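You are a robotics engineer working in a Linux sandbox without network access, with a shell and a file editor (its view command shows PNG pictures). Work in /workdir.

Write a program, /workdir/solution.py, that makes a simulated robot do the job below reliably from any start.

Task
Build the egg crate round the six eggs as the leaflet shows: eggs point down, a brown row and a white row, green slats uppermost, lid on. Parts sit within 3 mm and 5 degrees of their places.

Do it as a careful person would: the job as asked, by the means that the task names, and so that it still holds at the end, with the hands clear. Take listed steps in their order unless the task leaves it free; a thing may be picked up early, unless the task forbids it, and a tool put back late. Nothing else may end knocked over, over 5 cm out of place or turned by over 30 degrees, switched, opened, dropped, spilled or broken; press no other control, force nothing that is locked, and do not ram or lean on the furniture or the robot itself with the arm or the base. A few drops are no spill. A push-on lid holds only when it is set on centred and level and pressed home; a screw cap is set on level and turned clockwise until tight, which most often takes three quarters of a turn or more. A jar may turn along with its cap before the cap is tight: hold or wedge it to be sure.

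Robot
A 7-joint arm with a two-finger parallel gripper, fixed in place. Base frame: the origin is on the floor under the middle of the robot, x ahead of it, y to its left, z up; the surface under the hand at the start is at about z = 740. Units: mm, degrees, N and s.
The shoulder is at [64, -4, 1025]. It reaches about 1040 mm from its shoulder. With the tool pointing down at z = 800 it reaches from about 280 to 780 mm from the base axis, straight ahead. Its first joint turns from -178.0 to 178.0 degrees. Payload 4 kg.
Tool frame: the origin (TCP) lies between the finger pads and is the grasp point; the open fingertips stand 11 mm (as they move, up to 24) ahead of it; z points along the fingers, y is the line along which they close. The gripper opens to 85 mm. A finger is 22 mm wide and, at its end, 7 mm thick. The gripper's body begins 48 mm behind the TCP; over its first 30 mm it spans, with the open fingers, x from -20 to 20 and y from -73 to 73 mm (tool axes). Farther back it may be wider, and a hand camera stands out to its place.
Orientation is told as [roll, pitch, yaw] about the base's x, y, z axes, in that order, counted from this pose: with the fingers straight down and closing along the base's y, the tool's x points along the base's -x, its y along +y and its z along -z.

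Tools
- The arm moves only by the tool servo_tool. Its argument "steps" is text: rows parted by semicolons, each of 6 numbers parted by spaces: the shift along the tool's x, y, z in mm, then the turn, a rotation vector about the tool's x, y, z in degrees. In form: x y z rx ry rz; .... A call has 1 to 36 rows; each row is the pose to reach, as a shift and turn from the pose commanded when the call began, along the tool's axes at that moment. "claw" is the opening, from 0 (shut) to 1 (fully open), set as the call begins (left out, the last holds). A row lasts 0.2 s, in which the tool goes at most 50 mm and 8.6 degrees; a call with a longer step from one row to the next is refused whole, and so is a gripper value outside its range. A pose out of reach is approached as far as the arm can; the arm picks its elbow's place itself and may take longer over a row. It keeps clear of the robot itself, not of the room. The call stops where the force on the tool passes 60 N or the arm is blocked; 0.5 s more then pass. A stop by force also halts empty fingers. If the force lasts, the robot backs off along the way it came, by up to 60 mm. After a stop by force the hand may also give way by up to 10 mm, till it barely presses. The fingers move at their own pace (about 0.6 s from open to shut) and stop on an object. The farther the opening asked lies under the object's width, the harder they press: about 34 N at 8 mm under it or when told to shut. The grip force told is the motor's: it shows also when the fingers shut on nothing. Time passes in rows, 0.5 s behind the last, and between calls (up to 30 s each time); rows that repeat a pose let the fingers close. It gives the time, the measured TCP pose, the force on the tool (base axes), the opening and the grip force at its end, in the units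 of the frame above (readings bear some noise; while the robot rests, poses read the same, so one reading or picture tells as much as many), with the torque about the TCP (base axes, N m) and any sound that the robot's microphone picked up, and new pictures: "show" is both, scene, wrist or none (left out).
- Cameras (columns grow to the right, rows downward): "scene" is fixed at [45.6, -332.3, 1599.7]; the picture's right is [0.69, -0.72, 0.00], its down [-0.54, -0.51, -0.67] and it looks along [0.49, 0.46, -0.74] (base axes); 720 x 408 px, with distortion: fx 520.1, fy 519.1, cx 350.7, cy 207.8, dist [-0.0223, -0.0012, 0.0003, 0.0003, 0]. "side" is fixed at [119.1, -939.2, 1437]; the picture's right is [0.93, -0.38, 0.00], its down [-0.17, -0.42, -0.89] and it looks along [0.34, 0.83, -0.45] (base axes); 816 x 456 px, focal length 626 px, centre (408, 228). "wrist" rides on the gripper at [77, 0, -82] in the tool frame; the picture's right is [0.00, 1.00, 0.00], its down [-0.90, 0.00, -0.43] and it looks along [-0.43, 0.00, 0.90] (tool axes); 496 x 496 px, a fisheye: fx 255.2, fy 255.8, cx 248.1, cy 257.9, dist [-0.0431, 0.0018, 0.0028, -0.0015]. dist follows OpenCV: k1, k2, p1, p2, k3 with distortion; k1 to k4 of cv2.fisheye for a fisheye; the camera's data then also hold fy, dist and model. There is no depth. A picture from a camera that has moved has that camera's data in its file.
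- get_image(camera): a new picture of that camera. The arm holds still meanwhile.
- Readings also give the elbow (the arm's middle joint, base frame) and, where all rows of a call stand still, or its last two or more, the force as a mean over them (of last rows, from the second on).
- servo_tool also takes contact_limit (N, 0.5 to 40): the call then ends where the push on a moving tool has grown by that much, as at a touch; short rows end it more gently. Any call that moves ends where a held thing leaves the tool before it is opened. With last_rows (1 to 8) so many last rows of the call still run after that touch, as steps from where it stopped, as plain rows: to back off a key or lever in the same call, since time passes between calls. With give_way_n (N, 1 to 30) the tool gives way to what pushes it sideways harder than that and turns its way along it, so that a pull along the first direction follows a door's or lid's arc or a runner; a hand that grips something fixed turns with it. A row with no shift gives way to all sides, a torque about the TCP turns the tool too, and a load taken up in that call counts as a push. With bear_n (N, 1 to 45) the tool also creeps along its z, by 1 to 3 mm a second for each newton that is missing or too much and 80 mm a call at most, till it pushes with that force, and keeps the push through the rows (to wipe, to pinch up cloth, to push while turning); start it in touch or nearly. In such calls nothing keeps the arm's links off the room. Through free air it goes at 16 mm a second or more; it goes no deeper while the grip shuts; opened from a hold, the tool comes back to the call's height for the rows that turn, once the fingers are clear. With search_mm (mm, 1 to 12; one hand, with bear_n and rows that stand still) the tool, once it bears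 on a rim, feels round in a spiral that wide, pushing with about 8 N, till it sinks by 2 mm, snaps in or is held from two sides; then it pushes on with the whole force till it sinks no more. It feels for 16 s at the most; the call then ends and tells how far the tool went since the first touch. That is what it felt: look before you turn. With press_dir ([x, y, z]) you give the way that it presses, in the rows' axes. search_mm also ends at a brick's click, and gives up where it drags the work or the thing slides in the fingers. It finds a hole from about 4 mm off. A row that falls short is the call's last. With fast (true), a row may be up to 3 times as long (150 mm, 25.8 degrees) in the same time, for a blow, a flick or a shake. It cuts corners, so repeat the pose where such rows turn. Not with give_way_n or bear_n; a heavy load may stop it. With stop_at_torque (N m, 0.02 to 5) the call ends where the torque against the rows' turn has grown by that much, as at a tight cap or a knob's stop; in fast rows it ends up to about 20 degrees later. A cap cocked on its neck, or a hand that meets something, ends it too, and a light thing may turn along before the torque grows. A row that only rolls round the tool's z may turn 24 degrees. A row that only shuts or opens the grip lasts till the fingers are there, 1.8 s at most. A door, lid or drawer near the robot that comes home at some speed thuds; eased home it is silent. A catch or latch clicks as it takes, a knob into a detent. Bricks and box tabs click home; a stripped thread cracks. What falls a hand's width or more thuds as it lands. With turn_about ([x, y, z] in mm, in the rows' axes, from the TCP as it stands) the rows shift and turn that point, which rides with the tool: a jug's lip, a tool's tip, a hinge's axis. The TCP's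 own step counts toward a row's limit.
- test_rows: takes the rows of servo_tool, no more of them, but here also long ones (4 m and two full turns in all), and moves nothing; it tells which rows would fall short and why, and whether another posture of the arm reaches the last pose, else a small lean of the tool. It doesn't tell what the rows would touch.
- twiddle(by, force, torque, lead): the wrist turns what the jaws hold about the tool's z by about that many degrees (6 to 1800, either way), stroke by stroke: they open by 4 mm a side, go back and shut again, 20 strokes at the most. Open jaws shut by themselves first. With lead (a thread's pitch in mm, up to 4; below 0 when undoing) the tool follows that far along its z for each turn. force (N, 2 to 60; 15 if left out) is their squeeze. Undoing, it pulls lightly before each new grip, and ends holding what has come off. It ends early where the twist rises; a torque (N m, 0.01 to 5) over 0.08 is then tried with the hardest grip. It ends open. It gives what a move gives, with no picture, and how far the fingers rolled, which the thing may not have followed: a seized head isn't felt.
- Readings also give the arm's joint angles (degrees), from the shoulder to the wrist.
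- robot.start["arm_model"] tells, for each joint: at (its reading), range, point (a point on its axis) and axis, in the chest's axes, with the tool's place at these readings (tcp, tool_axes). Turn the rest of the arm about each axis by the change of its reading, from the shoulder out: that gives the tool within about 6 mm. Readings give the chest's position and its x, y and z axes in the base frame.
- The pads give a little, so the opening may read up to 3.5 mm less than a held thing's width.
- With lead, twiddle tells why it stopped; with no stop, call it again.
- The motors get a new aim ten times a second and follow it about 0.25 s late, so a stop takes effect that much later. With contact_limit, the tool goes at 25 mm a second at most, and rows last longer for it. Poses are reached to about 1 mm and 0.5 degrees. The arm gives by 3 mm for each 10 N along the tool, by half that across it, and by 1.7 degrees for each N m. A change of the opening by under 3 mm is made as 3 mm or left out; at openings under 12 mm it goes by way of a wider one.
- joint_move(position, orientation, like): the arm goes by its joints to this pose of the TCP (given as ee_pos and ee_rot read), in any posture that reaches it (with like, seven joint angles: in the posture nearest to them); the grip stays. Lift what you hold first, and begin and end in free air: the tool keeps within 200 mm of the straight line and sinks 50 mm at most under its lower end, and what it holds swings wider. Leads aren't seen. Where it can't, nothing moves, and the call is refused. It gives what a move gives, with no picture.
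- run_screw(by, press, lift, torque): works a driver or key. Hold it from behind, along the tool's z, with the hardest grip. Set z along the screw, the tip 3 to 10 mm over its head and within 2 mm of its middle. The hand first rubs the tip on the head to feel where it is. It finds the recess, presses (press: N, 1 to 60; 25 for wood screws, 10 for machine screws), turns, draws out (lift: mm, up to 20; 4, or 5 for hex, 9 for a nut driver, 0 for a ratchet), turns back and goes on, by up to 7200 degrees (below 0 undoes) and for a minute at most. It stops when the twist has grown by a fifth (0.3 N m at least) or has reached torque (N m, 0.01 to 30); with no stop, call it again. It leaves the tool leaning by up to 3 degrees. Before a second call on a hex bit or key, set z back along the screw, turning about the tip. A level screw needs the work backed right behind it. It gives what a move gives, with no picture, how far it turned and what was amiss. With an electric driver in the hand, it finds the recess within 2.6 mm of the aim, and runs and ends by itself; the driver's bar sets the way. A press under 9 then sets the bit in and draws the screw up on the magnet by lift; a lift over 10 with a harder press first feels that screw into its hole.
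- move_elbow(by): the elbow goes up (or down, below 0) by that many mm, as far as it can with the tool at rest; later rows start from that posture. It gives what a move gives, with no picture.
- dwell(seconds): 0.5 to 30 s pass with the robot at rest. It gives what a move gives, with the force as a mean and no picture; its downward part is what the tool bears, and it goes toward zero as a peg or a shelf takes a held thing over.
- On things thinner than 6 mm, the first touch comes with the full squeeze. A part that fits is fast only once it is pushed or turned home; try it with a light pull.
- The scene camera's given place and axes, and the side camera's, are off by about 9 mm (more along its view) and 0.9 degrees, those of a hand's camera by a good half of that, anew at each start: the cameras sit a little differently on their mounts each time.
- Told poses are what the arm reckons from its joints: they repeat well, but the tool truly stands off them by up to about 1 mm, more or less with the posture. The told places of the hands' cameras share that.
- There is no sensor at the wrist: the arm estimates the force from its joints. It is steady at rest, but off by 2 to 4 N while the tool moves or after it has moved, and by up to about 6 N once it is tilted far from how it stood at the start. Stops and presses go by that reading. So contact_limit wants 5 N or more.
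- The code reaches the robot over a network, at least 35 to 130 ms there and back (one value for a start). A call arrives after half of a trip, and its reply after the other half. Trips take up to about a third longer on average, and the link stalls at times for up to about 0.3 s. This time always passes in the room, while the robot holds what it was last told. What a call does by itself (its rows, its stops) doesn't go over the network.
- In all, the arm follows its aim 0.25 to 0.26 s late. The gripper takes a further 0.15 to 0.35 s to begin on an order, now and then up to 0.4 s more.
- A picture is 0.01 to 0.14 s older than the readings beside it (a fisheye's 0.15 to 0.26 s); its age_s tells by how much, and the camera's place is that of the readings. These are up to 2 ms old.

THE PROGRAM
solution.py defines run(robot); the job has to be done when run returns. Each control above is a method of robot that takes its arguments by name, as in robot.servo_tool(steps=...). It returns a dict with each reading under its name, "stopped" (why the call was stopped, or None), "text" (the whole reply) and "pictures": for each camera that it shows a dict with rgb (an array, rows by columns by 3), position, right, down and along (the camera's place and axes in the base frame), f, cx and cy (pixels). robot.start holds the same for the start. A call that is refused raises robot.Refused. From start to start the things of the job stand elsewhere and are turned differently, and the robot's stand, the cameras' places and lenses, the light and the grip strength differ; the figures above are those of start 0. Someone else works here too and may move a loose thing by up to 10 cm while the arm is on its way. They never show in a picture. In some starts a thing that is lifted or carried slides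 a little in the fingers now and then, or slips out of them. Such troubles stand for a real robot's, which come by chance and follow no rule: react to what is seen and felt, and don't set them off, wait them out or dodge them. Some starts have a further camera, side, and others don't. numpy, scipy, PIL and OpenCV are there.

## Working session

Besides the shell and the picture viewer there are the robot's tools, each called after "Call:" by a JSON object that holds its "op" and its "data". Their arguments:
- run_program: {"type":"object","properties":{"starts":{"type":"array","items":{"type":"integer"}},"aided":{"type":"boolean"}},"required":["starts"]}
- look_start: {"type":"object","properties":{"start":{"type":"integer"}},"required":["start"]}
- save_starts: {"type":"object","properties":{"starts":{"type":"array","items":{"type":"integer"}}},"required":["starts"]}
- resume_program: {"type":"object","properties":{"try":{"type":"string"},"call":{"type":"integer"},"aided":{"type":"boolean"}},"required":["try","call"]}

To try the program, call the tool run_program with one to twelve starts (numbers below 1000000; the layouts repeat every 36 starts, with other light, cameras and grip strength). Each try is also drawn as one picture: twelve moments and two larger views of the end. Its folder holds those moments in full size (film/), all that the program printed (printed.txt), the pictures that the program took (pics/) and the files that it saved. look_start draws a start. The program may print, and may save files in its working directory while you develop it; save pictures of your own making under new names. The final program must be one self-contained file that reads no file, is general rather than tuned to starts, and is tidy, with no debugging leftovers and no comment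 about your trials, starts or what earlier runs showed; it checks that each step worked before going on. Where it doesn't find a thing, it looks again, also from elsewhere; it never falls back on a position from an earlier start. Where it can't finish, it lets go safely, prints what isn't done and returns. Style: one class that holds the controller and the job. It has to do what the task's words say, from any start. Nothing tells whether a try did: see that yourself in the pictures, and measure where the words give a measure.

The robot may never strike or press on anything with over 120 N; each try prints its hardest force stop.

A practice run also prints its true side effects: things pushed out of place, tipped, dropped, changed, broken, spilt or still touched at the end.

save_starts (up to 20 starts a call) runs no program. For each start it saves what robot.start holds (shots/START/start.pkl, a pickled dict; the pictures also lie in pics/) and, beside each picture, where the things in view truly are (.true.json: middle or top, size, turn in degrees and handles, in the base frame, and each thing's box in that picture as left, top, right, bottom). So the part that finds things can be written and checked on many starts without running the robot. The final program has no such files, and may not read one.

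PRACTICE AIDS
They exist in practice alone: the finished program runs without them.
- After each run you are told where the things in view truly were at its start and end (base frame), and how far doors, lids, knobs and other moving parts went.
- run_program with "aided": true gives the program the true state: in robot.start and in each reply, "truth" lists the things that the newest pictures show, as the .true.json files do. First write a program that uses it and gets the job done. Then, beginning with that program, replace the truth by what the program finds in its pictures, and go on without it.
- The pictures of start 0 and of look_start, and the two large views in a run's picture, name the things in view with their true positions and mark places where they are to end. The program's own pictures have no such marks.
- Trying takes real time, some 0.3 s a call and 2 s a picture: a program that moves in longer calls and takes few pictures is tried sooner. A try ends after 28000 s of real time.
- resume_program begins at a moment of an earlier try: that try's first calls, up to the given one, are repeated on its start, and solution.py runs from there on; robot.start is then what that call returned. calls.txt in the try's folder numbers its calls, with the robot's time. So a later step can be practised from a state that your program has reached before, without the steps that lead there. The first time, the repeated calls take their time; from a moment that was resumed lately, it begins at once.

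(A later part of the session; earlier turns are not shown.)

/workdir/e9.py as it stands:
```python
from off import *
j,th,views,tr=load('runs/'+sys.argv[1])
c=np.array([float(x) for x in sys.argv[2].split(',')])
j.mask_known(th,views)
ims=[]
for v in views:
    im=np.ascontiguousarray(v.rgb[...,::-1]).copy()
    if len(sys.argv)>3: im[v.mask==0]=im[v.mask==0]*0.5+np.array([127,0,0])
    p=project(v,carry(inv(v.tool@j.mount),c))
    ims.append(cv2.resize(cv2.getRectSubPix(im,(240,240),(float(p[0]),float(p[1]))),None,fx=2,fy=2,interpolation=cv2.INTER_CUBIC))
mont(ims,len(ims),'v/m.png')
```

```bash
cd /workdir; f=runs/028_start76/dbg.txt; n=$(grep -n "TROUBLE" $f | head -1 | cut -d: -f1); tail -n +$n $f | grep -v "^  fit" | cut -c1-170 | head -70; python3 e9.py 028_start76/drop1.pkl 662,464,762 m
```

```text
TROUBLE long divider it has slipped out of the fingers 104.3 [661.3, 458.2, 832.3]
   after long divider [662.0, 464.0, 762.0] -94.0 1
   after cross divider [738.0, 29.0, 762.0] -88.0 0
   after cross divider [782.0, 30.0, 762.0] -88.0 0
move [661.25 458.23 877.32] -94 err [ 0.53 -0.29 -0.25 -0.1  -0.   -0.  ] st 722 t 106.3
move [605.48 415.77 959.09] -94 err [-0.09 -0.28  0.19 -0.18  0.   -0.08] st 728 t 107.9
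unwound [6.6, 16.0, -5.7, 91.8, 4.0, 62.5, -13.5]
move [555.15 214.96 963.45] -157 err [ 0.2  -0.24 -0.41 -0.1   0.16  0.13] st 491 t 114.8
move [486.81 417.83 950.62] -136 err [ 0.5   0.28  0.21 -0.06  0.12  0.09] st 537 t 117.5
move [615.31 298.68 881.81] -142 err [-0.11  0.42  0.07  0.23 -0.29 -0.08] st 547 t 120.2
move [619.38 440.77 881.85] -142 err [ 0.54  0.72 -0.07  0.1  -0.25 -0.07] st 624 t 122.5
move [480.92 472.87 881.82] -142 err [ 0.17  0.01  0.19  0.05 -0.01  0.03] st 550 t 124.8
  ways up [(0.856, array([-0.01,  0.  ,  1.  ])), (0.86, array([ 0.01, -0.  , -1.  ]))]
  sweep [0.6, 0.55, 0.52, 0.5, 0.5, 0.49, 0.48]
  sweep [0.24, 0.24, 0.23, 0.23, 0.22, 0.22, 0.22]
  sweep [0.36, 0.33, 0.32, 0.31, 0.31, 0.3, 0.3]
  ways up [(0.875, array([ 0.01, -0.  , -1.  ])), (0.845, array([-0.01,  0.  ,  1.  ]))]
FOUND long divider drop1 0.87/470 [662. 464. 755.] tilt 179 pitch -0 | err [ 1.3 -0.4 -7.4] tilt 1 t 124.8
FOUND at None True
move [481.09 472.96 926.67] -142 err [ 0.48 -0.   -0.18  0.04 -0.01  0.03] st 563 t 156.7
move [481.18 472.99 959.08] -142 err [-0.26  0.54 -0.22 -0.16 -0.01  0.13] st 678 t 158.5
unwound [8.1, 15.8, -3.6, 92.1, 3.2, 62.2, -12.7]
PLAN faces w 4/22 (yaw -94 tilt 45 cam 0.7 strain 0.66) -> (yaw 90 tilt 45 cam -0.7 strain 0.55) [360. -34. 822.] up [-1.  0.  0.] t 161.3
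move [519.74  79.42 959.11] -180 err [-0.44 -0.08  0.21  0.2  -0.2  -0.09] st 526 t 162.7
move [660.74 448.87 790.99] -94 err [-0.49 -0.45  0.48  0.07 -0.12  0.01] st 626 t 169.5
move [660.47 457.76 782.18] -94 err [-0.61 -0.41  1.05  0.13 -0.2  -0.06] st 629 t 170.7
gripped long divider 3.8 17.3 [-0.49 -0.43  0.1   0.08 -0.07  0.04]
move [660.75 466.31 817.92] -94 err [-0.15  0.25  0.02  0.11  0.03 -0.05] st 633 t 175.7
move [602.03 420.65 959.07] -94 err [ 0.54 -0.17 -0.03  0.22 -0.18 -0.18] st 728 t 178.4
move [360.03 -38.21 834.45] 90 err [-0.47  1.03 -0.03  0.02  0.12  0.17] st 396 t 189.6
STOPPED stopped in row 14: the force on the tool changed by as much as was asked; the commanded pose now lies on the row's line, as far along as the tool got [359.0, -38.
set down [-0.76  1.   -1.08 -0.06 -0.13  0.14] [1.0, -1.8, 0.4]
move [360.   -38.22 820.8 ] 90 err [-0.37 -0.7   0.51 -0.   -0.1   0.1 ] st 395 t 194.1
eased [-1.32 -0.7  -0.38  0.04 -0.13  0.14] [2.2, -1.4, -0.3]
move [360.09 -55.84 838.43] 90 err [-0.86  0.09  0.47 -0.   -0.08  0.09] st 408 t 199.3
move [359.99 -54.88 883.65] 90 err [-0.37 -0.21  0.45  0.    0.03 -0.03] st 413 t 201.4
move [360.04 -54.73 959.09] 90 err [-0.93 -0.16 -0.41  0.2   0.02 -0.28] st 390 t 204.2
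unwound [7.4, 16.2, -4.8, 91.5, 3.9, 62.9, -13.5]
PLAN faces w 4/22 (yaw -90 tilt 60 cam -0.9 strain 0.91) -> (yaw -60 tilt 30 cam 0.5 strain 0.89) [360. 300. 739.] up [0. 0. 1.] t 208.3
move [520.27  79.98 959.08] 180 err [-0.07 -0.02  0.08  0.1   0.2  -0.01] st 527 t 209.7
move [360.91  22.41 850.37] -90 err [0.31 0.69 0.19 0.08 0.08 0.04] st 419 t 217.3
TROUBLE again it is not where it lay
move [361.64  22.36 895.03] -90 err [ 0.03 -0.34  0.2  -0.04  0.07  0.03] st 420 t 219.2
move [361.59  22.33 959.14] -90 err [ 0.07  0.21 -0.26 -0.21 -0.14 -0.05] st 388 t 222.6
unwound [5.9, 16.3, -6.7, 91.4, 4.4, 63.0, -13.6]
move [555.69 215.02 963.52] -157 err [ 0.81 -0.06 -0.53 -0.26  0.16  0.12] st 491 t 231.4
move [487.62 416.79 951.15] -136 err [ 1.12  0.37  0.67 -0.23  0.24  0.25] st 537 t 234.0
move [ 206.35 -143.86  902.97] 174 err [-0.12 -0.55  1.47  0.19  0.3   0.31] st 278 t 239.5
move [280.17 -17.15 902.9 ] 174 err [ 0.12 -0.97  1.    0.06  0.25  0.16] st 289 t 241.7
move [227.53 119.77 902.96] 174 err [-0.24 -0.    0.56 -0.05  0.11  0.24] st 278 t 243.8
  ways up [(0.155, array([-0.21,  0.97,  0.09])), (0.133, array([-0.21,  0.97,  0.09]))]
  sweep [0.22, 0.21, 0.21, 0.21, 0.2, 0.2, 0.2]
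  sweep [0.19, 0.18, 0.18, 0.17, 0.16, 0.16, 0.16]
  sweep [0.26, 0.22, 0.21, 0.19, 0.18, 0.17, 0.17]
  ways up [(0.822, array([ 0.21, -0.98, -0.  ])), (0.74, array([-0.21,  0.98,  0.  ]))]
TROUBLE again a move was refused: row 6 steps farther than a row can; nothing moved
move [227.3  119.84 947.38] 173 err [ 0.16 -0.28  0.88  0.06  0.1   0.  ] st 310 t 275.8
move [227.31 119.89 959.05] 173 err [-0.11  0.01  0.85 -0.05  0.08  0.  ] st 319 t 276.8
unwound [7.0, 16.2, -5.3, 91.5, 4.1, 62.8, -13.5]
move [555.87 214.68 963.89] -157 err [-0.22 -0.57 -0.2  -0.2  -0.   -0.14] st 491 t 282.0
move [487.1  416.85 951.5 ] -136 err [ 0.02 -0.53 -0.21 -0.02  0.22 -0.06] st 537 t 284.7
move [ 206.3  -143.89  902.95] 174 err [-0.13 -0.18  1.35  0.01  0.04  0.01] st 277 t 290.2
move [280.12 -17.19 902.89] 174 err [-0.67 -0.42  0.39  0.01  0.03  0.  ] st 289 t 292.3
move [227.62 119.75 902.94] 174 err [-0.24 -0.12 -0.06  0.01  0.13  0.  ] st 278 t 294.4
  ways up [(0.129, array([-0.22,  0.97, -0.04])), (0.127, array([ 0.22, -0.97,  0.04]))]
  sweep [0.24, 0.23, 0.22, 0.21, 0.21, 0.2, 0.19]
  sweep [0.19, 0.18, 0.18, 0.17, 0.17, 0.17, 0.16]
  sweep [0.26, 0.23, 0.21, 0.19, 0.18, 0.18, 0.18]
  ways up [(0.851, array([ 0.2 , -0.98, -0.  ])), (0.75, array([-0.2 ,  0.98,  0.  ]))]
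TROUBLE again a move was refused: row 6 steps farther than a row can; nothing moved
```

View /workdir/v/m.png

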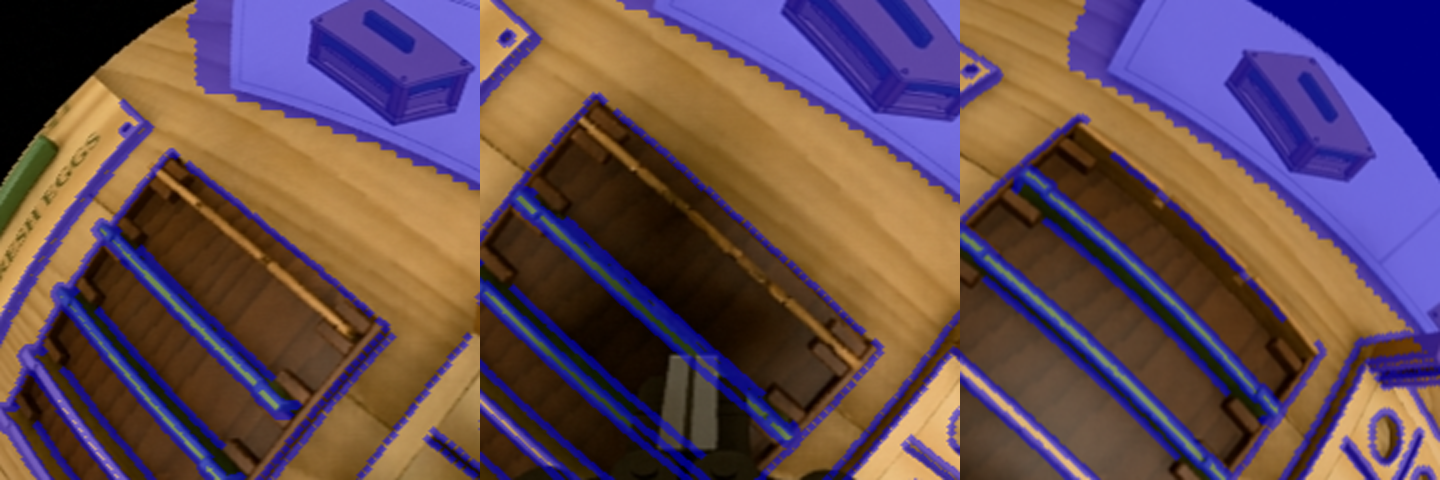

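```bash
cd /workdir; ls; wc -l src/*; cat build.sh; cat src/a_core.py
```

```text
base.py
build.sh
cal0.npy
cal0b.npy
cal1.py
cal2.py
cam.py
dev.py
e1.py
e10.py
e11.py
e12.py
e13.py
e14.py
e15.py
e16.py
e17.py
e18.py
e2.py
e3.py
e4.py
e5.py
e6.py
e7.py
e8.py
e9.py
egst.py
m0.npy
mont.py
off.py
ov.py
pics
r1.py
r2.py
r3.py
r4.py
raw.py
runs
shots
solution.py
src
src_bak1
src_bak2
src_bak3
src_bak4
src_bak5
src_bak6
st.sh
start0
sub.py
t1.py
t10.py
t11.py
t2.py
t3.py
t4.py
t5.py
t6.py
t7.py
t8.py
t9.py
tab.py
u1.py
u2.py
u3.py
u4.py
u5.py
v
x1.py
x10.py
x2.py
x3.py
x4.py
x5.py
x6.py
x7.py
x8.py
x9.py
  392 src/a_core.py
  209 src/b_models.py
  771 src/c_job.py
  274 src/c_lost.py
   72 src/d_end.py
   56 src/z_dev.py
 1774 total
cd /workdir; cat src/a_core.py src/b_models.py src/c_job.py src/c_lost.py src/d_end.py src/z_dev.py $1 > solution.py; python3 -m pyflakes solution.py 2>/dev/null; python3 -c "import ast;ast.parse(open('solution.py').read())"
"""Builds the egg crate: dividers, eggs, plain slats, green slats, lid.

Everything is found with the hand camera, by fitting the edges of box models
to its pictures. Lengths are in mm, angles in degrees, poses are 4 x 4 matrices.
"""
from contextlib import suppress
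from functools import lru_cache
from itertools import chain, product
from types import SimpleNamespace as Record

import cv2
import numpy as np
from scipy.optimize import least_squares
from scipy.spatial.transform import Rotation

# ---------------------------------------------------------------- poses


def shift(x=0.0, y=0.0, z=0.0):
    pose = np.eye(4)
    pose[:3, 3] = x, y, z
    return pose


def turn(x=0.0, y=0.0, z=0.0):
    """The pose of a rotation vector."""
    pose = np.eye(4)
    pose[:3, :3] = cv2.Rodrigues(np.radians([float(x), float(y), float(z)]))[0]
    return pose


def step_pose(six):
    return shift(*six[:3]) @ turn(*six[3:])


def step_between(a, b):
    """The shift and rotation vector, in a's axes, that lead from a to b."""
    d = inv(a) @ b
    return np.r_[d[:3, 3], Rotation.from_matrix(d[:3, :3]).as_rotvec(degrees=True)]


def inv(pose):
    out = np.eye(4)
    out[:3, :3] = pose[:3, :3].T
    out[:3, 3] = -pose[:3, :3].T @ pose[:3, 3]
    return out


def carry(pose, points):
    return np.asarray(points, float) @ pose[:3, :3].T + pose[:3, 3]


def heading(pose):
    return np.degrees(np.arctan2(pose[1, 0], pose[0, 0]))


def wrap(angle, period=360.0):
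    return (angle + period / 2) % period - period / 2


def norm(vectors):
    return np.linalg.norm(vectors, axis=-1)


def apart(points, distance, count):
    """The first few of the points that lie this far from each other."""
    chosen = []
    while len(points) and len(chosen) < count:
        chosen.append(points[0])
        points = points[norm(points - points[0]) > distance]
    return chosen


# ---------------------------------------------------------------- models

# How the top of a box looks against what lies beside it. BLANK has no edges;
# SHELL differs in hue above all, FAINT in hue or in brightness.
BLANK, ANY, LIGHT, DARK, GREEN, SHELL, FAINT = range(7)


def mirrored(rows, axes=(0, 1)):
    """Boxes (x0, x1, y0, y1, z0, z1, tone) together with their mirror images."""
    rows = [list(row) for row in rows]
    for axis in axes:
        i = 2 * axis
        rows += [r[:i] + [-r[i + 1], -r[i]] + r[i + 2:] for r in rows if r[i] != -r[i + 1]]
    return rows


def make_model(rows, rings=(), spacing=4.0):
    """Points on the outer edges of a set of boxes and on rings (x, y, z, radius, tone).

    Each point has its tangent, the level direction away from the face that it
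    bounds (out) and that face's tone. A ring bounds a hole, or with a negative
    radius a disc.
    """
    rows = np.array(rows, float).reshape(-1, 7)
    low, high = rows[:, 0:6:2], rows[:, 1:6:2]
    axes = np.eye(3)
    found = []
    for lo, hi, tone in zip(low, high, rows[:, 6]):
        for a, s, t in product(range(3), (-1, 1), (-1, 1)):
            b, c = ((1, 2), (0, 2), (0, 1))[a]
            length = hi[a] - lo[a]
            if tone == BLANK or length < 3:
                continue
            n = max(2, round(length / spacing))
            p = np.tile(lo, (n, 1))
            p[:, a] += length * (np.arange(n) + 0.5) / n
            p[:, b], p[:, c] = (lo, hi)[s > 0][b], (lo, hi)[t > 0][c]
            for i, j in ((1, 1), (1, -1), (-1, 1)):
                probe = (p + 0.2 * (i * s * axes[b] + j * t * axes[c]))[:, None]
                p = p[~((probe > low - 0.01) & (probe < high + 0.01)).all(2).any(1)]
            top = c == 2 and t > 0
            found += [np.r_[q, axes[a], s * axes[b], t * axes[c], tone if top else ANY, top] for q in p]
    for x, y, z, radius, tone in rings:
        n = max(10, round(2 * np.pi * abs(radius) / spacing))
        for angle in 2 * np.pi * np.arange(n) / n:
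            r = np.array([np.cos(angle), np.sin(angle), 0])
            found.append(np.r_[[x, y, z] + radius * r, -r[1], r[0], 0, -r, axes[2], tone, True])
    found = np.array(found).reshape(-1, 14)
    return Record(low=low, high=high, points=found[:, 0:3], tangent=found[:, 3:6], out=found[:, 6:9],
                  up=found[:, 9:12], tone=found[:, 12].astype(int), top=found[:, 13] > 0)


def some_edges(model, keep):
    return Record(**{k: v if k in ('low', 'high') else v[keep] for k, v in vars(model).items()})


def toned(model, tone):
    """The model with this tone on all edges but those of eggs."""
    return Record(**{**vars(model), 'tone': np.where(model.tone == SHELL, SHELL, tone)})


def joined(members):
    """One model made of several (model, pose), which are turned by right angles only."""
    moved = []
    for model, pose in members:
        corners = carry(pose, model.low), carry(pose, model.high)
        axes = {name: getattr(model, name) @ pose[:3, :3].T for name in ('tangent', 'out', 'up')}
        moved.append({**vars(model), **axes, 'points': carry(pose, model.points),
                      'low': np.minimum(*corners), 'high': np.maximum(*corners)})
    return Record(**{name: np.concatenate([m[name] for m in moved]) for name in moved[0]})


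def tipped(model, pose, tone):
    """The edges of a model at this pose that bound it as seen from above."""
    out, up = model.out @ pose[:3, :3].T, model.up @ pose[:3, :3].T
    out, up = (np.where(out[:, 2:] > up[:, 2:], a, b) for a, b in ((up, out), (out, up)))
    points = carry(pose, model.points)
    points[:, 2] = 3 * np.round(points[:, 2] / 3)
    return Record(points=points, out=out, top=(up[:, 2] > 0.3) & (out[:, 2] < 0.3), tone=np.full(len(out), tone))


def bulk(model):
    """The box round a model."""
    return Record(low=model.low.min(0, keepdims=True), high=model.high.max(0, keepdims=True))


def corners(model):
    return np.concatenate([np.where(upper, model.high, model.low) for upper in product((False, True), repeat=3)])


def meet(first, second, pose):
    """Whether two models run into each other, with the second at this pose in the first."""
    for model, other, placed in (first, second, pose), (second, first, inv(pose)):
        points = carry(placed, np.r_[other.points, corners(other)])
        points = points[((points > model.low.min(0)) & (points < model.high.max(0))).all(1)][:, None]
        if ((points > model.low) & (points < model.high)).all(2).any():
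            return True
    return False


def hidden(points, eye, solids):
    """Which points are hidden from the eye by the solids, given as (model, pose)."""
    out = np.zeros(len(points), bool)
    for model, pose in solids:
        back = inv(pose)
        start = carry(back, points)[:, None]
        ray = carry(back, eye) - start + 1e-9
        a, b = (model.low - start) / ray, (model.high - start) / ray
        enter, leave = np.minimum(a, b).max(2), np.maximum(a, b).min(2)
        out |= ((enter < leave) & (leave > 0) & (enter < 1)).any(1)
    return out


# ---------------------------------------------------------------- pictures


def project(view, points):
    """Pixels of points given in the fisheye camera's axes."""
    r = np.hypot(points[..., 0], points[..., 1]) + 1e-9
    t = np.arctan2(r, points[..., 2])
    k, s = view.dist, t * t
    bent = t * (1 + s * (k[0] + s * (k[1] + s * (k[2] + s * k[3]))))
    return points[..., :2] * (bent / r)[..., None] * view.focal + view.centre


def table_points(view, camera, height, every):
    """Where the rays through every so many pixels meet the table."""
    pixels = np.moveaxis(np.indices(view.mask.shape)[::-1, ::every, ::every], 0, -1) + (every - 1) / 2
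    flat = cv2.fisheye.undistortPoints((pixels - view.centre) / view.focal, np.eye(3), view.dist)
    rays = np.dstack([flat, np.ones(flat.shape[:2])]) @ camera[:3, :3].T
    return camera[:3, 3] + rays * (height - camera[2, 3]) / np.minimum(rays[..., 2:], -0.01)


def sample(image, pixels):
    return cv2.remap(image, pixels.astype(np.float32), None, cv2.INTER_LINEAR)


def in_lens(view, pixels, margin):
    size = np.array(view.mask.shape[::-1])
    return norm(pixels - size / 2) < size.min() / 2 - margin


def in_picture(view, pixels, margin=6):
    """Which pixels lie in the lens's circle and are not masked."""
    column, row = (np.clip(pixels[..., i] + 0.5, 0, n - 1).astype(int) for i, n in enumerate(view.mask.shape[::-1]))
    return in_lens(view, pixels, margin) & (view.mask[row, column] > 0)


def contrast(change, mean, tone):
    """The strength of an edge, from the colour change toward a face of this tone and the mean colour."""
    level = mean.mean(-1) + 15
    light = change.mean(-1) / level
    share = change / (mean + 15)
    green = share[..., 1] - share[..., 0]
    either = np.sqrt(light ** 2 + green ** 2)
    if tone == GREEN:
        return np.maximum(1.5 * green, 0.3 * either * (light > 0))
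    if tone in (SHELL, FAINT):
        hue = np.sqrt((0.5 * light) ** 2 + (3 * green) ** 2 + (share[..., 2] - share[..., 1]) ** 2)
        return hue if tone == SHELL else np.maximum(hue, either)
    return either if tone == ANY else either * ((light > 0) == (tone == LIGHT))


def edge_tracks(view, model, in_camera, solids, reach):
    """For the model's visible edge points, the edge strength along a short track across the edge."""
    points = carry(in_camera, model.points)
    pixels = project(view, points)
    along = project(view, carry(in_camera, model.points + 0.1 * model.tangent)) - pixels
    scale = norm(along)
    along /= scale[:, None] + 1e-9
    across = along[:, ::-1] * [1, -1]
    outward = project(view, carry(in_camera, model.points + 0.1 * model.out)) - pixels
    across *= np.where((across * outward).sum(1) > 0, -1, 1)[:, None]
    lifted = carry(in_camera, model.points + 0.15 * (model.out + model.up))
    keep = in_picture(view, pixels, reach + 3) & (scale > 0.03 * view.focal[0] / norm(points))
    keep[keep] = ~hidden(lifted[keep], np.zeros(3), [(model, in_camera)] + solids)
    index = np.flatnonzero(keep)
    offsets = np.arange(-reach - 1, reach + 1.1, 0.5)
    strength = np.zeros((len(index), len(offsets) - 2))
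    if len(index):
        track = pixels[index, None] + offsets[:, None] * across[index, None]
        colour = sum(sample(view.image, track + s * along[index, None]) for s in (-1, 0, 1)) / 3
        change, mean = colour[:, 2:] - colour[:, :-2], (colour[:, 2:] + colour[:, :-2]) / 2
        mean = (mean + mean.mean(1, keepdims=True)) / 2
        for tone in set(model.tone[index]):
            rows = model.tone[index] == tone
            strength[rows] = contrast(change[rows], mean[rows], tone)
    return Record(view=view, index=index, points=model.points[index], pixels=pixels[index],
                  across=across[index], offsets=offsets[1:-1], strength=strength)


def best_edges(tracks, spread):
    """For each track the offset of the likeliest edge, and how much it is to be trusted."""
    s = tracks.strength
    mid, left, right = s[:, 1:-1], s[:, :-2], s[:, 2:]
    offsets = tracks.offsets[1:-1]
    peak = (mid >= left) & (mid > right)
    merit = peak * np.tanh(mid / 0.25) * np.exp(-0.5 * (offsets / spread) ** 2)
    rows, best = np.arange(len(s)), merit.argmax(1)
    a, b, c = left[rows, best], mid[rows, best], right[rows, best]
    offset = offsets[best] + 0.25 * (a - c) / np.minimum(a - 2 * b + c, -1e-9) * peak[rows, best]
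    return offset, np.clip((b - 0.025) / 0.08, 0, 1) * peak[rows, best]


def fit(scene, looseness, spreads=(3, 2, 1.5, 1, 1)):
    """Fits numbers so that model edges lie on picture edges.

    scene(numbers) lists (view, model, pose in the camera, solids in the camera);
    looseness says how far each number may be expected to lie from zero. Returns
    the numbers, the share of the visible edge points that found an edge, and
    their count.
    """
    looseness = np.array(looseness, float)
    numbers = np.zeros(len(looseness))
    for spread in spreads:
        tracks = [edge_tracks(*entry, reach=int(2 * spread + 1)) for entry in scene(numbers)]
        edges = [best_edges(t, spread) for t in tracks]
        target, trust = (np.concatenate(column) for column in zip(*edges))

        def offsets(x):
            return np.concatenate([((project(t.view, carry(entry[2], t.points)) - t.pixels) * t.across).sum(1)
                                   for t, entry in zip(tracks, scene(x))])

        slope = np.array([offsets(numbers + 0.01 * e) / 0.01 for e in np.eye(len(numbers))]).T
        change = np.zeros(len(numbers))
        for scale in (1.0, 0.6, 0.4, 0.4):
            weight = trust / (1 + ((target - slope @ change) / (scale * spread)) ** 2) ** 2
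            normal = (slope.T * weight) @ slope + np.diag(looseness ** -2)
            change = np.linalg.solve(normal, (slope.T * weight) @ target - numbers / looseness ** 2)
        numbers = numbers + change
    hits = trust * (np.abs(target - slope @ change) < 0.8)
    return Record(numbers=numbers, share=hits.sum() / max(len(hits), 1), count=len(hits))


def search(shots, models, guess, span, swing, cell):
    """Slides and turns models over the table; returns the best score and pose of each.

    shots lists (view, camera pose, solids that hide the table in it). The
    pictures are laid flat at each height at which a model has top edges.
    """
    half = int(span / cell) + 1
    radius = max(norm(model.points[:, :2]).max() for model in models)
    margin = int(radius / cell) + 2
    line = np.arange(-half - margin, half + margin + 1) * cell
    grid = np.stack(np.meshgrid(guess[0, 3] + line, guess[1, 3] + line, [0.0], indexing='ij'), -1)[:, :, 0]
    layers, maps = {}, {}

    def layer(height):
        if height not in layers:
            layers[height] = []
            points = grid + [0, 0, guess[2, 3] + height]
            for view, camera, solids in shots:
                local = carry(inv(camera), points)
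                pixels = project(view, local)
                flat = cv2.GaussianBlur(sample(view.image, pixels), (0, 0), 0.6)
                coarse = points[::4, ::4]
                free = ~hidden(coarse.reshape(-1, 3), camera[:3, 3], solids).reshape(coarse.shape[:2])
                free = np.kron(free, np.ones((4, 4), bool))[:len(line), :len(line)]
                clear = cv2.erode((in_picture(view, pixels) & free).astype(np.uint8), None)
                weight = clear * (norm(local) / 300) ** -4
                layers[height].append((flat, np.gradient(flat, axis=(0, 1)), weight.astype(np.float32)))
        return layers[height]

    def evidence(height, sector, tone):
        if (height, sector, tone) not in maps:
            angle = sector * np.pi / 8
            total, weights = 0, 1e-6
            for flat, (dx, dy), weight in layer(height):
                change = -np.float32(np.cos(angle)) * dx - np.float32(np.sin(angle)) * dy
                sideways = np.float32(np.sin(angle)) * dx - np.float32(np.cos(angle)) * dy
                strength = contrast(change, flat, tone) - 0.7 * contrast(sideways, flat, FAINT if tone == FAINT else ANY)
                total = total + weight * np.tanh(np.maximum(strength, 0) / 0.12)
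                weights = weights + weight
            mean = (total / weights).astype(np.float32)
            maps[height, sector, tone] = mean - cv2.blur(mean, (15, 15))
        return maps[height, sector, tone]

    def best_shift(model, yaw):
        spin = turn(z=heading(guess) + yaw)
        cells = np.rint(carry(spin, model.points)[:, :2] / cell).astype(int) + margin
        out = carry(spin, model.out)
        sectors = np.rint(np.arctan2(out[:, 1], out[:, 0]) * 8 / np.pi).astype(int) % 16
        score = np.zeros((size, size), np.float32)
        for (i, j), height, sector, tone in zip(cells, model.points[:, 2], sectors, model.tone):
            score += evidence(height, sector, tone)[i:i + size, j:j + size]
        i, j = np.unravel_index(score.argmax(), score.shape)
        place = guess[:3, 3] + [(i - half) * cell, (j - half) * cell, 0]
        return Record(score=score[i, j] / len(cells), pose=shift(*place) @ spin)

    size = 2 * half + 1
    step = np.degrees(1.5 * cell / radius)
    yaws = step * np.arange(-(swing // step), swing // step + 1)
    most = 300 if len(models) == 1 else 60
    models = [some_edges(model, np.flatnonzero(model.top)[::max(1, model.top.sum() // most)]) for model in models]
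    return [max((best_shift(model, yaw) for yaw in yaws), key=lambda found: found.score) for model in models]


def tint(colours):
    logs = np.log(colours + 10)
    return logs - logs.mean(-1, keepdims=True)


def egg_likeness(shots, points, colour):
    """For points in space, how much the pictures show a blob of an egg's size and this colour there."""
    around = np.radians(np.arange(0, 360, 20))
    ring = np.stack([np.cos(around), np.sin(around)], -1)
    total, weights = 0, 1e-6
    for view, camera, solids in shots:
        local = carry(inv(camera), points)
        pixels, scale = project(view, local), view.focal[0] / norm(local)
        image = cv2.GaussianBlur(view.image, (0, 0), 1)
        inner, outer = (sample(image, pixels[:, None] + r * scale[:, None, None] * ring) for r in (15, 31))
        alike = np.exp(-(norm(tint(inner) - tint(colour)) / 0.2) ** 2)
        marks = alike * np.tanh(contrast(inner - outer, (inner + outer) / 2, SHELL) / 0.25)
        weight = in_lens(view, pixels, 20) * ~hidden(points, camera[:3, 3], solids) * scale ** 2
        total, weights = total + weight * (marks.mean(1) - marks.std(1) / 2), weights + weight
    return total / (weights + 0.1)
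```

```bash
cd /workdir; cat src/b_models.py
```

```text
# ---------------------------------------------------------------- the kit
# Each thing's origin lies in the middle of its underside, x along its length.

TABLE, TABLE_DEPTH = 740.0, 555.0  # its height, and how far it extends in front of the leaflet at least
GROOVE, FLOOR, LID_SEAT, POST_TOP, PEG_TOP = 6.0, 18.0, 79.5, 79.7, 93.0
CELLS = [(x, y) for y in (-28, 28) for x in (-56, 0, 56)]
PEGS = [(x, y) for x in (-90.5, 90.5) for y in (-62.5, 62.5)]
NESTS = [(x, y) for x in (-76, 0, 76) for y in (-38, 38)]
RACK_FLOOR, RACK_PITCH = 8.0, 44.0
EGG_FOOT, EGG_RADIUS, EGG_MIDDLE, EGG_WAIST, EGG_HEIGHT = 8.0, 21.5, 28.0, 33.0, 56.5
EGG_PIVOT = 19.5  # an egg in a hole tilts about the point this far above its tip
SLAT_HEIGHT, LID_THICKNESS, HANDLE_TOP = 30.0, 8.0, 32.0
ACROSS = turn(z=-90)

FRAME = make_model(mirrored([
    (-98, 98, -70, 70, 0, GROOVE, ANY),
    (-98, 98, 56, 70, GROOVE, FLOOR, LIGHT), (84, 98, -56, 56, GROOVE, FLOOR, LIGHT),
    (-25.7, 25.7, 2.3, 56, GROOVE, FLOOR, LIGHT), (30.3, 84, 2.3, 56, GROOVE, FLOOR, LIGHT),
    (83, 98, 55, 70, FLOOR, POST_TOP, ANY), (78, 83, 63.5, 70, FLOOR, POST_TOP, ANY),
    (91.5, 98, 50, 55, FLOOR, POST_TOP, ANY), (78, 84.5, 50, 55, FLOOR, POST_TOP, ANY),
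    (78, 83, 55, 56.5, FLOOR, POST_TOP, ANY), (87.5, 93.5, 59.5, 65.5, POST_TOP, PEG_TOP, BLANK),
]), [(x, y, FLOOR, 15, LIGHT) for x, y in CELLS])

LID = make_model([(-102, 102, -74, 74, 0, LID_THICKNESS, ANY), (-45, 45, -8, 8, LID_THICKNESS, 27, GREEN),
                  (-42, 42, -5, 5, 27, HANDLE_TOP, BLANK)], [(x, y, LID_THICKNESS, 3.2, LIGHT) for x, y in PEGS])

TRAY = make_model([(-104, 104, -64, 64, 0, FLOOR, ANY)], [(x, y, FLOOR, 15, LIGHT) for x, y in NESTS])

EGG = make_model([(-22, 22, -12, 12, 14, 48, BLANK), (-12, 12, -22, 22, 14, 48, BLANK),
                  (-18, 18, -18, 18, 10, 50, BLANK), (-11, 11, -11, 11, 0, 57, BLANK)],
                 [(0, 0, EGG_WAIST, -EGG_RADIUS, SHELL)])

# The leaflet leans back from its lower edge, which is all that is looked for; steps stand in for the rest.
LEAFLET = make_model([(-217, 217, 0, 1, -1, 0, LIGHT)]
                     + [(-230, 230, y + 0.5, 150, 0, 1.73 * (y + 15), BLANK) for y in range(0, 150, 15)])

LONG_DIVIDER = make_model(mirrored([(-83, 83, -2, 2, 0, 14, LIGHT), (-25.5, 25.5, -2, 2, 14, 28, LIGHT),
                                    (30.5, 83, -2, 2, 14, 28, LIGHT)]), spacing=2)

CROSS_DIVIDER = make_model(mirrored([(-55, 55, -2, 2, 14, 28, LIGHT), (2.5, 55, -2, 2, 0, 14, LIGHT)]), spacing=2)


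def slat_model(length, tone):
    ear = length / 2 - 15
    return make_model(mirrored([(-ear, ear, -3, 3, 4, 26, tone), (ear, length / 2, -3, 3, 0, SLAT_HEIGHT, tone)]),
                      spacing=2)


def rack_model(length, slots):
    """A rack; its origin lies under the first slot, and the others follow along y."""
    half, end = length / 2, RACK_PITCH * (slots - 1) + 14
    pegs = [(half - 18, half, y - 9.5, y + 9.5, RACK_FLOOR, 20, BLANK) for y in RACK_PITCH * np.arange(slots)]
    return make_model(mirrored([(-half, half, -14, end, 0, RACK_FLOOR, DARK), (half, half + 2, -14, end, 0, 21, BLANK),
                                (half + 2, half + 8.3, -14, end, 0, 20.4, DARK)] + pegs, (0,)))


def rack_slot(number):
    return shift(0, RACK_PITCH * number, RACK_FLOOR)


@lru_cache(None)
def egg_shell():
    """Points all over an egg that stands on its point, and their normals."""
    up, around = (np.ravel(a) for a in np.meshgrid(np.radians(range(-90, 91, 3)), np.radians(range(0, 360, 4))))
    sphere = np.stack([np.cos(up) * np.cos(around), np.cos(up) * np.sin(around), np.sin(up)], -1)
    axes = np.where(up[:, None] > 0, [EGG_RADIUS, EGG_RADIUS, EGG_HEIGHT - EGG_WAIST], [EGG_RADIUS, EGG_RADIUS, EGG_WAIST])
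    return sphere * axes + [0, 0, EGG_WAIST], sphere / axes / norm(sphere / axes)[:, None]


def egg_outline(eye):
    """The outline of an egg, seen from an eye given in the egg's axes."""
    points, normals = egg_shell()
    sight = [0, 0, EGG_WAIST] - eye
    sideways = np.linalg.svd([sight])[2][1:]
    around = np.radians(np.arange(0, 360, 6))
    flat = (points - eye) @ sideways.T / ((points - eye) @ sight)[:, None]
    outermost = (flat @ [np.cos(around), np.sin(around)]).argmax(0)
    points, normals = points[outermost], normals[outermost]
    tangent = np.cross(normals, eye - points)
    low = np.array([(-19, -7, 28), (-7, -19, 28), (-14, -14, 26), (-11, -11, 15), (-6, -6, 5)], float)
    high = np.array([(19, 7, 38), (7, 19, 38), (14, 14, 39), (11, 11, 47), (6, 6, 53)], float)
    return Record(low=low, high=high, points=points, tangent=tangent / norm(tangent)[:, None], out=normals,
                  up=0 * normals, tone=np.full(len(points), SHELL), top=np.ones(len(points), bool))


# ---------------------------------------------------------------- the robot

DOWN = np.diag([-1.0, 1.0, -1.0, 1.0])
SHOULDER = np.array([60.0, 0.0, 1025.0])
UPPER_ARM, FOREARM, WRIST_TO_TCP = 420.8, 314.3, 309.0
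FULL_OPENING = 85.0
FOLDED, REACH = 280.0, 724.0  # the least and the most from the shoulder to the wrist
TRAVEL_HEIGHT, HIGH = 150.0, 220.0  # at the second, a part on end is clear of everything
APPROACH = 25.0


def tip_length(opening):
    """How far the fingertips stand ahead of the TCP."""
    return np.sqrt(57.15 ** 2 - (opening / 2 - 5.2) ** 2) - 33.15


@lru_cache(None)
def hand_model(opening):
    """The fingers, the gripper's body and the camera, in the tool's axes."""
    w, tip = opening / 2, tip_length(opening)
    return make_model(mirrored([
        (-11.5, 11.5, w, w + 8, tip - 40, tip + 0.5, ANY), (-14.5, 14.5, w, w + 15, tip - 50, tip - 9, ANY),
        (-20, 20, 0, w + 30, -50, tip - 42, ANY), (-20, 20, 0, 64 + w / 4, -80, -36, ANY),
        (-40, 40, -45, 45, -160, -80, ANY), (40, 100, -25, 25, -160, -100, ANY)], (1,)), spacing=8)


def stretch(tool):
    """The distance from the shoulder to the wrist, with the tool at this pose."""
    return norm(carry(tool, [0, 0, -WRIST_TO_TCP]) - SHOULDER)


def within_reach(tool):
    """The pose, moved toward the robot or away from it as far as is needed to reach it."""
    return shift(*turn(z=bearing(tool))[:3, 0] * (np.clip(stretch(tool), FOLDED, REACH) - stretch(tool))) @ tool


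def tool_yaw(tool):
    return np.degrees(np.arctan2(-tool[0, 1], tool[1, 1]))


def bearing(tool):
    x, y, _ = carry(tool, [0, 0, -WRIST_TO_TCP]) - SHOULDER
    return np.degrees(np.arctan2(y, x))


def wrist_roll(tool):
    """About where the last joint stands; it cannot pass from one end of this range to the other."""
    return wrap(tool_yaw(tool) - bearing(tool) + 180)


def strain(tool):
    """How near the arm comes to a limit with the tool at this pose and the elbow up; 1 is at the limit."""
    length = stretch(tool)
    if tool[2, 2] > -0.45 or not FOLDED < length < REACH:
        return np.inf
    slope = np.arccos((carry(tool, [0, 0, -WRIST_TO_TCP]) - SHOULDER)[2] / length)
    slope += np.arccos((length ** 2 + FOREARM ** 2 - UPPER_ARM ** 2) / (2 * length * FOREARM))
    wrist = inv(turn(z=bearing(tool)) @ turn(y=np.degrees(slope))) @ tool @ turn(z=180)
    twist, bend, roll = Rotation.from_matrix(wrist[:3, :3]).as_euler('ZYZ', degrees=True)
    return max(abs(length - 510) / 210, abs(twist) / 100, abs(bend - 59) / 49, abs(roll) / 160,
               abs(wrist_roll(tool)) / 140, abs(roll + wrist_roll(tool)) / 120, (1 + tool[2, 2]) / 0.55)


def grip_pose(along, height, lean, opening):
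    """The tool in a thing's axes, with its fingertips at this place; it leans toward the thing's +x."""
    return shift(along, 0, height) @ DOWN @ turn(y=lean) @ shift(z=-tip_length(opening))




# ---------------------------------------------------------------- fallen things


def turned(thing, pose, rotation):
    """The pose of a thing, turned about its middle."""
    middle = shift(z=EGG_MIDDLE if thing.model is EGG else thing.pivot)
    return pose @ middle @ rotation @ inv(middle)


def tilted_about_y(pose):
    """The same pose of an egg, with its y axis level."""
    x, y, z = pose[:3, 2]
    return shift(*pose[:3, 3]) @ turn(z=np.degrees(np.arctan2(y, x))) @ turn(y=np.degrees(np.arctan2(np.hypot(x, y), z)))


def matches(thing, pose, goal):
    """Whether a thing at this pose stands as at the goal, either way round."""
    half, height = (0, EGG_WAIST) if thing.model is EGG else (thing.model.high[:, 0].max(), thing.pivot)
    ends = np.array([(-half, 0, height), (half, 0, height)])
    off = min(norm(carry(pose, ends) - carry(goal, order)).max() for order in (ends, ends[::-1]))
    return off < 4.5 and pose[2, 2] > 0.95


def part_grips(part):
    """All grips on a slat or divider, by its faces or by its edges, in its own axes."""
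    grips = []
    places = [along for along in (-42, -12, 12, 42) if abs(along) < part.model.high[:, 0].max() - 27]
    for side, facing, lean, along in product(range(0, 360, 90), (0, 180), range(-45, 46, 15), places):
        by_edges = side % 180 > 0
        width = 2 * (part.top - part.pivot) if by_edges else part.width
        depths = (9, 5, part.width / 2) if by_edges else (6, 0, -5)
        corner = 11 * np.sign(lean) * np.cos(np.radians(lean)), 11 * np.sin(np.radians(abs(lean)))
        for (shallow, depth), (tight, room) in product(enumerate(depths), enumerate((18, 9))):
            tool = (shift(along, 0, part.pivot) @ turn(x=side) @ turn(z=facing)
                    @ grip_pose(-corner[0], corner[1] - depth, lean, width))
            grips.append(Record(tool=tool, width=width, opening=width + room, by_edges=by_edges, free=None,
                                drawback=0.15 * shallow + 0.3 * tight + abs(along) / 150))
    return grips


def egg_grips(pose):
    """All grips with level fingers on an egg at this pose, in its own axes. Those square to its axis are best."""
    grips = []
    shell = egg_shell()[0]
    for yaw, lean in product(range(0, 360, 15), range(-60, 61, 10)):
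        axes = inv(pose) @ turn(z=heading(pose @ turn(z=90)) + yaw) @ DOWN @ turn(y=lean)
        axes[:3, 3] = 0
        across = shell @ axes[:3, 1]
        middle, width = (shell[across.argmax()] + shell[across.argmin()]) / 2, np.ptp(across)
        for (shallow, depth), (tight, room) in product(enumerate((10, 4)), enumerate((16, 8))):
            tool = shift(*middle) @ axes @ shift(z=depth - tip_length(width))
            grips.append(Record(tool=tool, width=width, opening=width + room, by_edges=False, free=None,
                                drawback=0.15 * shallow + 0.3 * tight + (width - 2 * EGG_RADIUS) / 10))
    return grips
```

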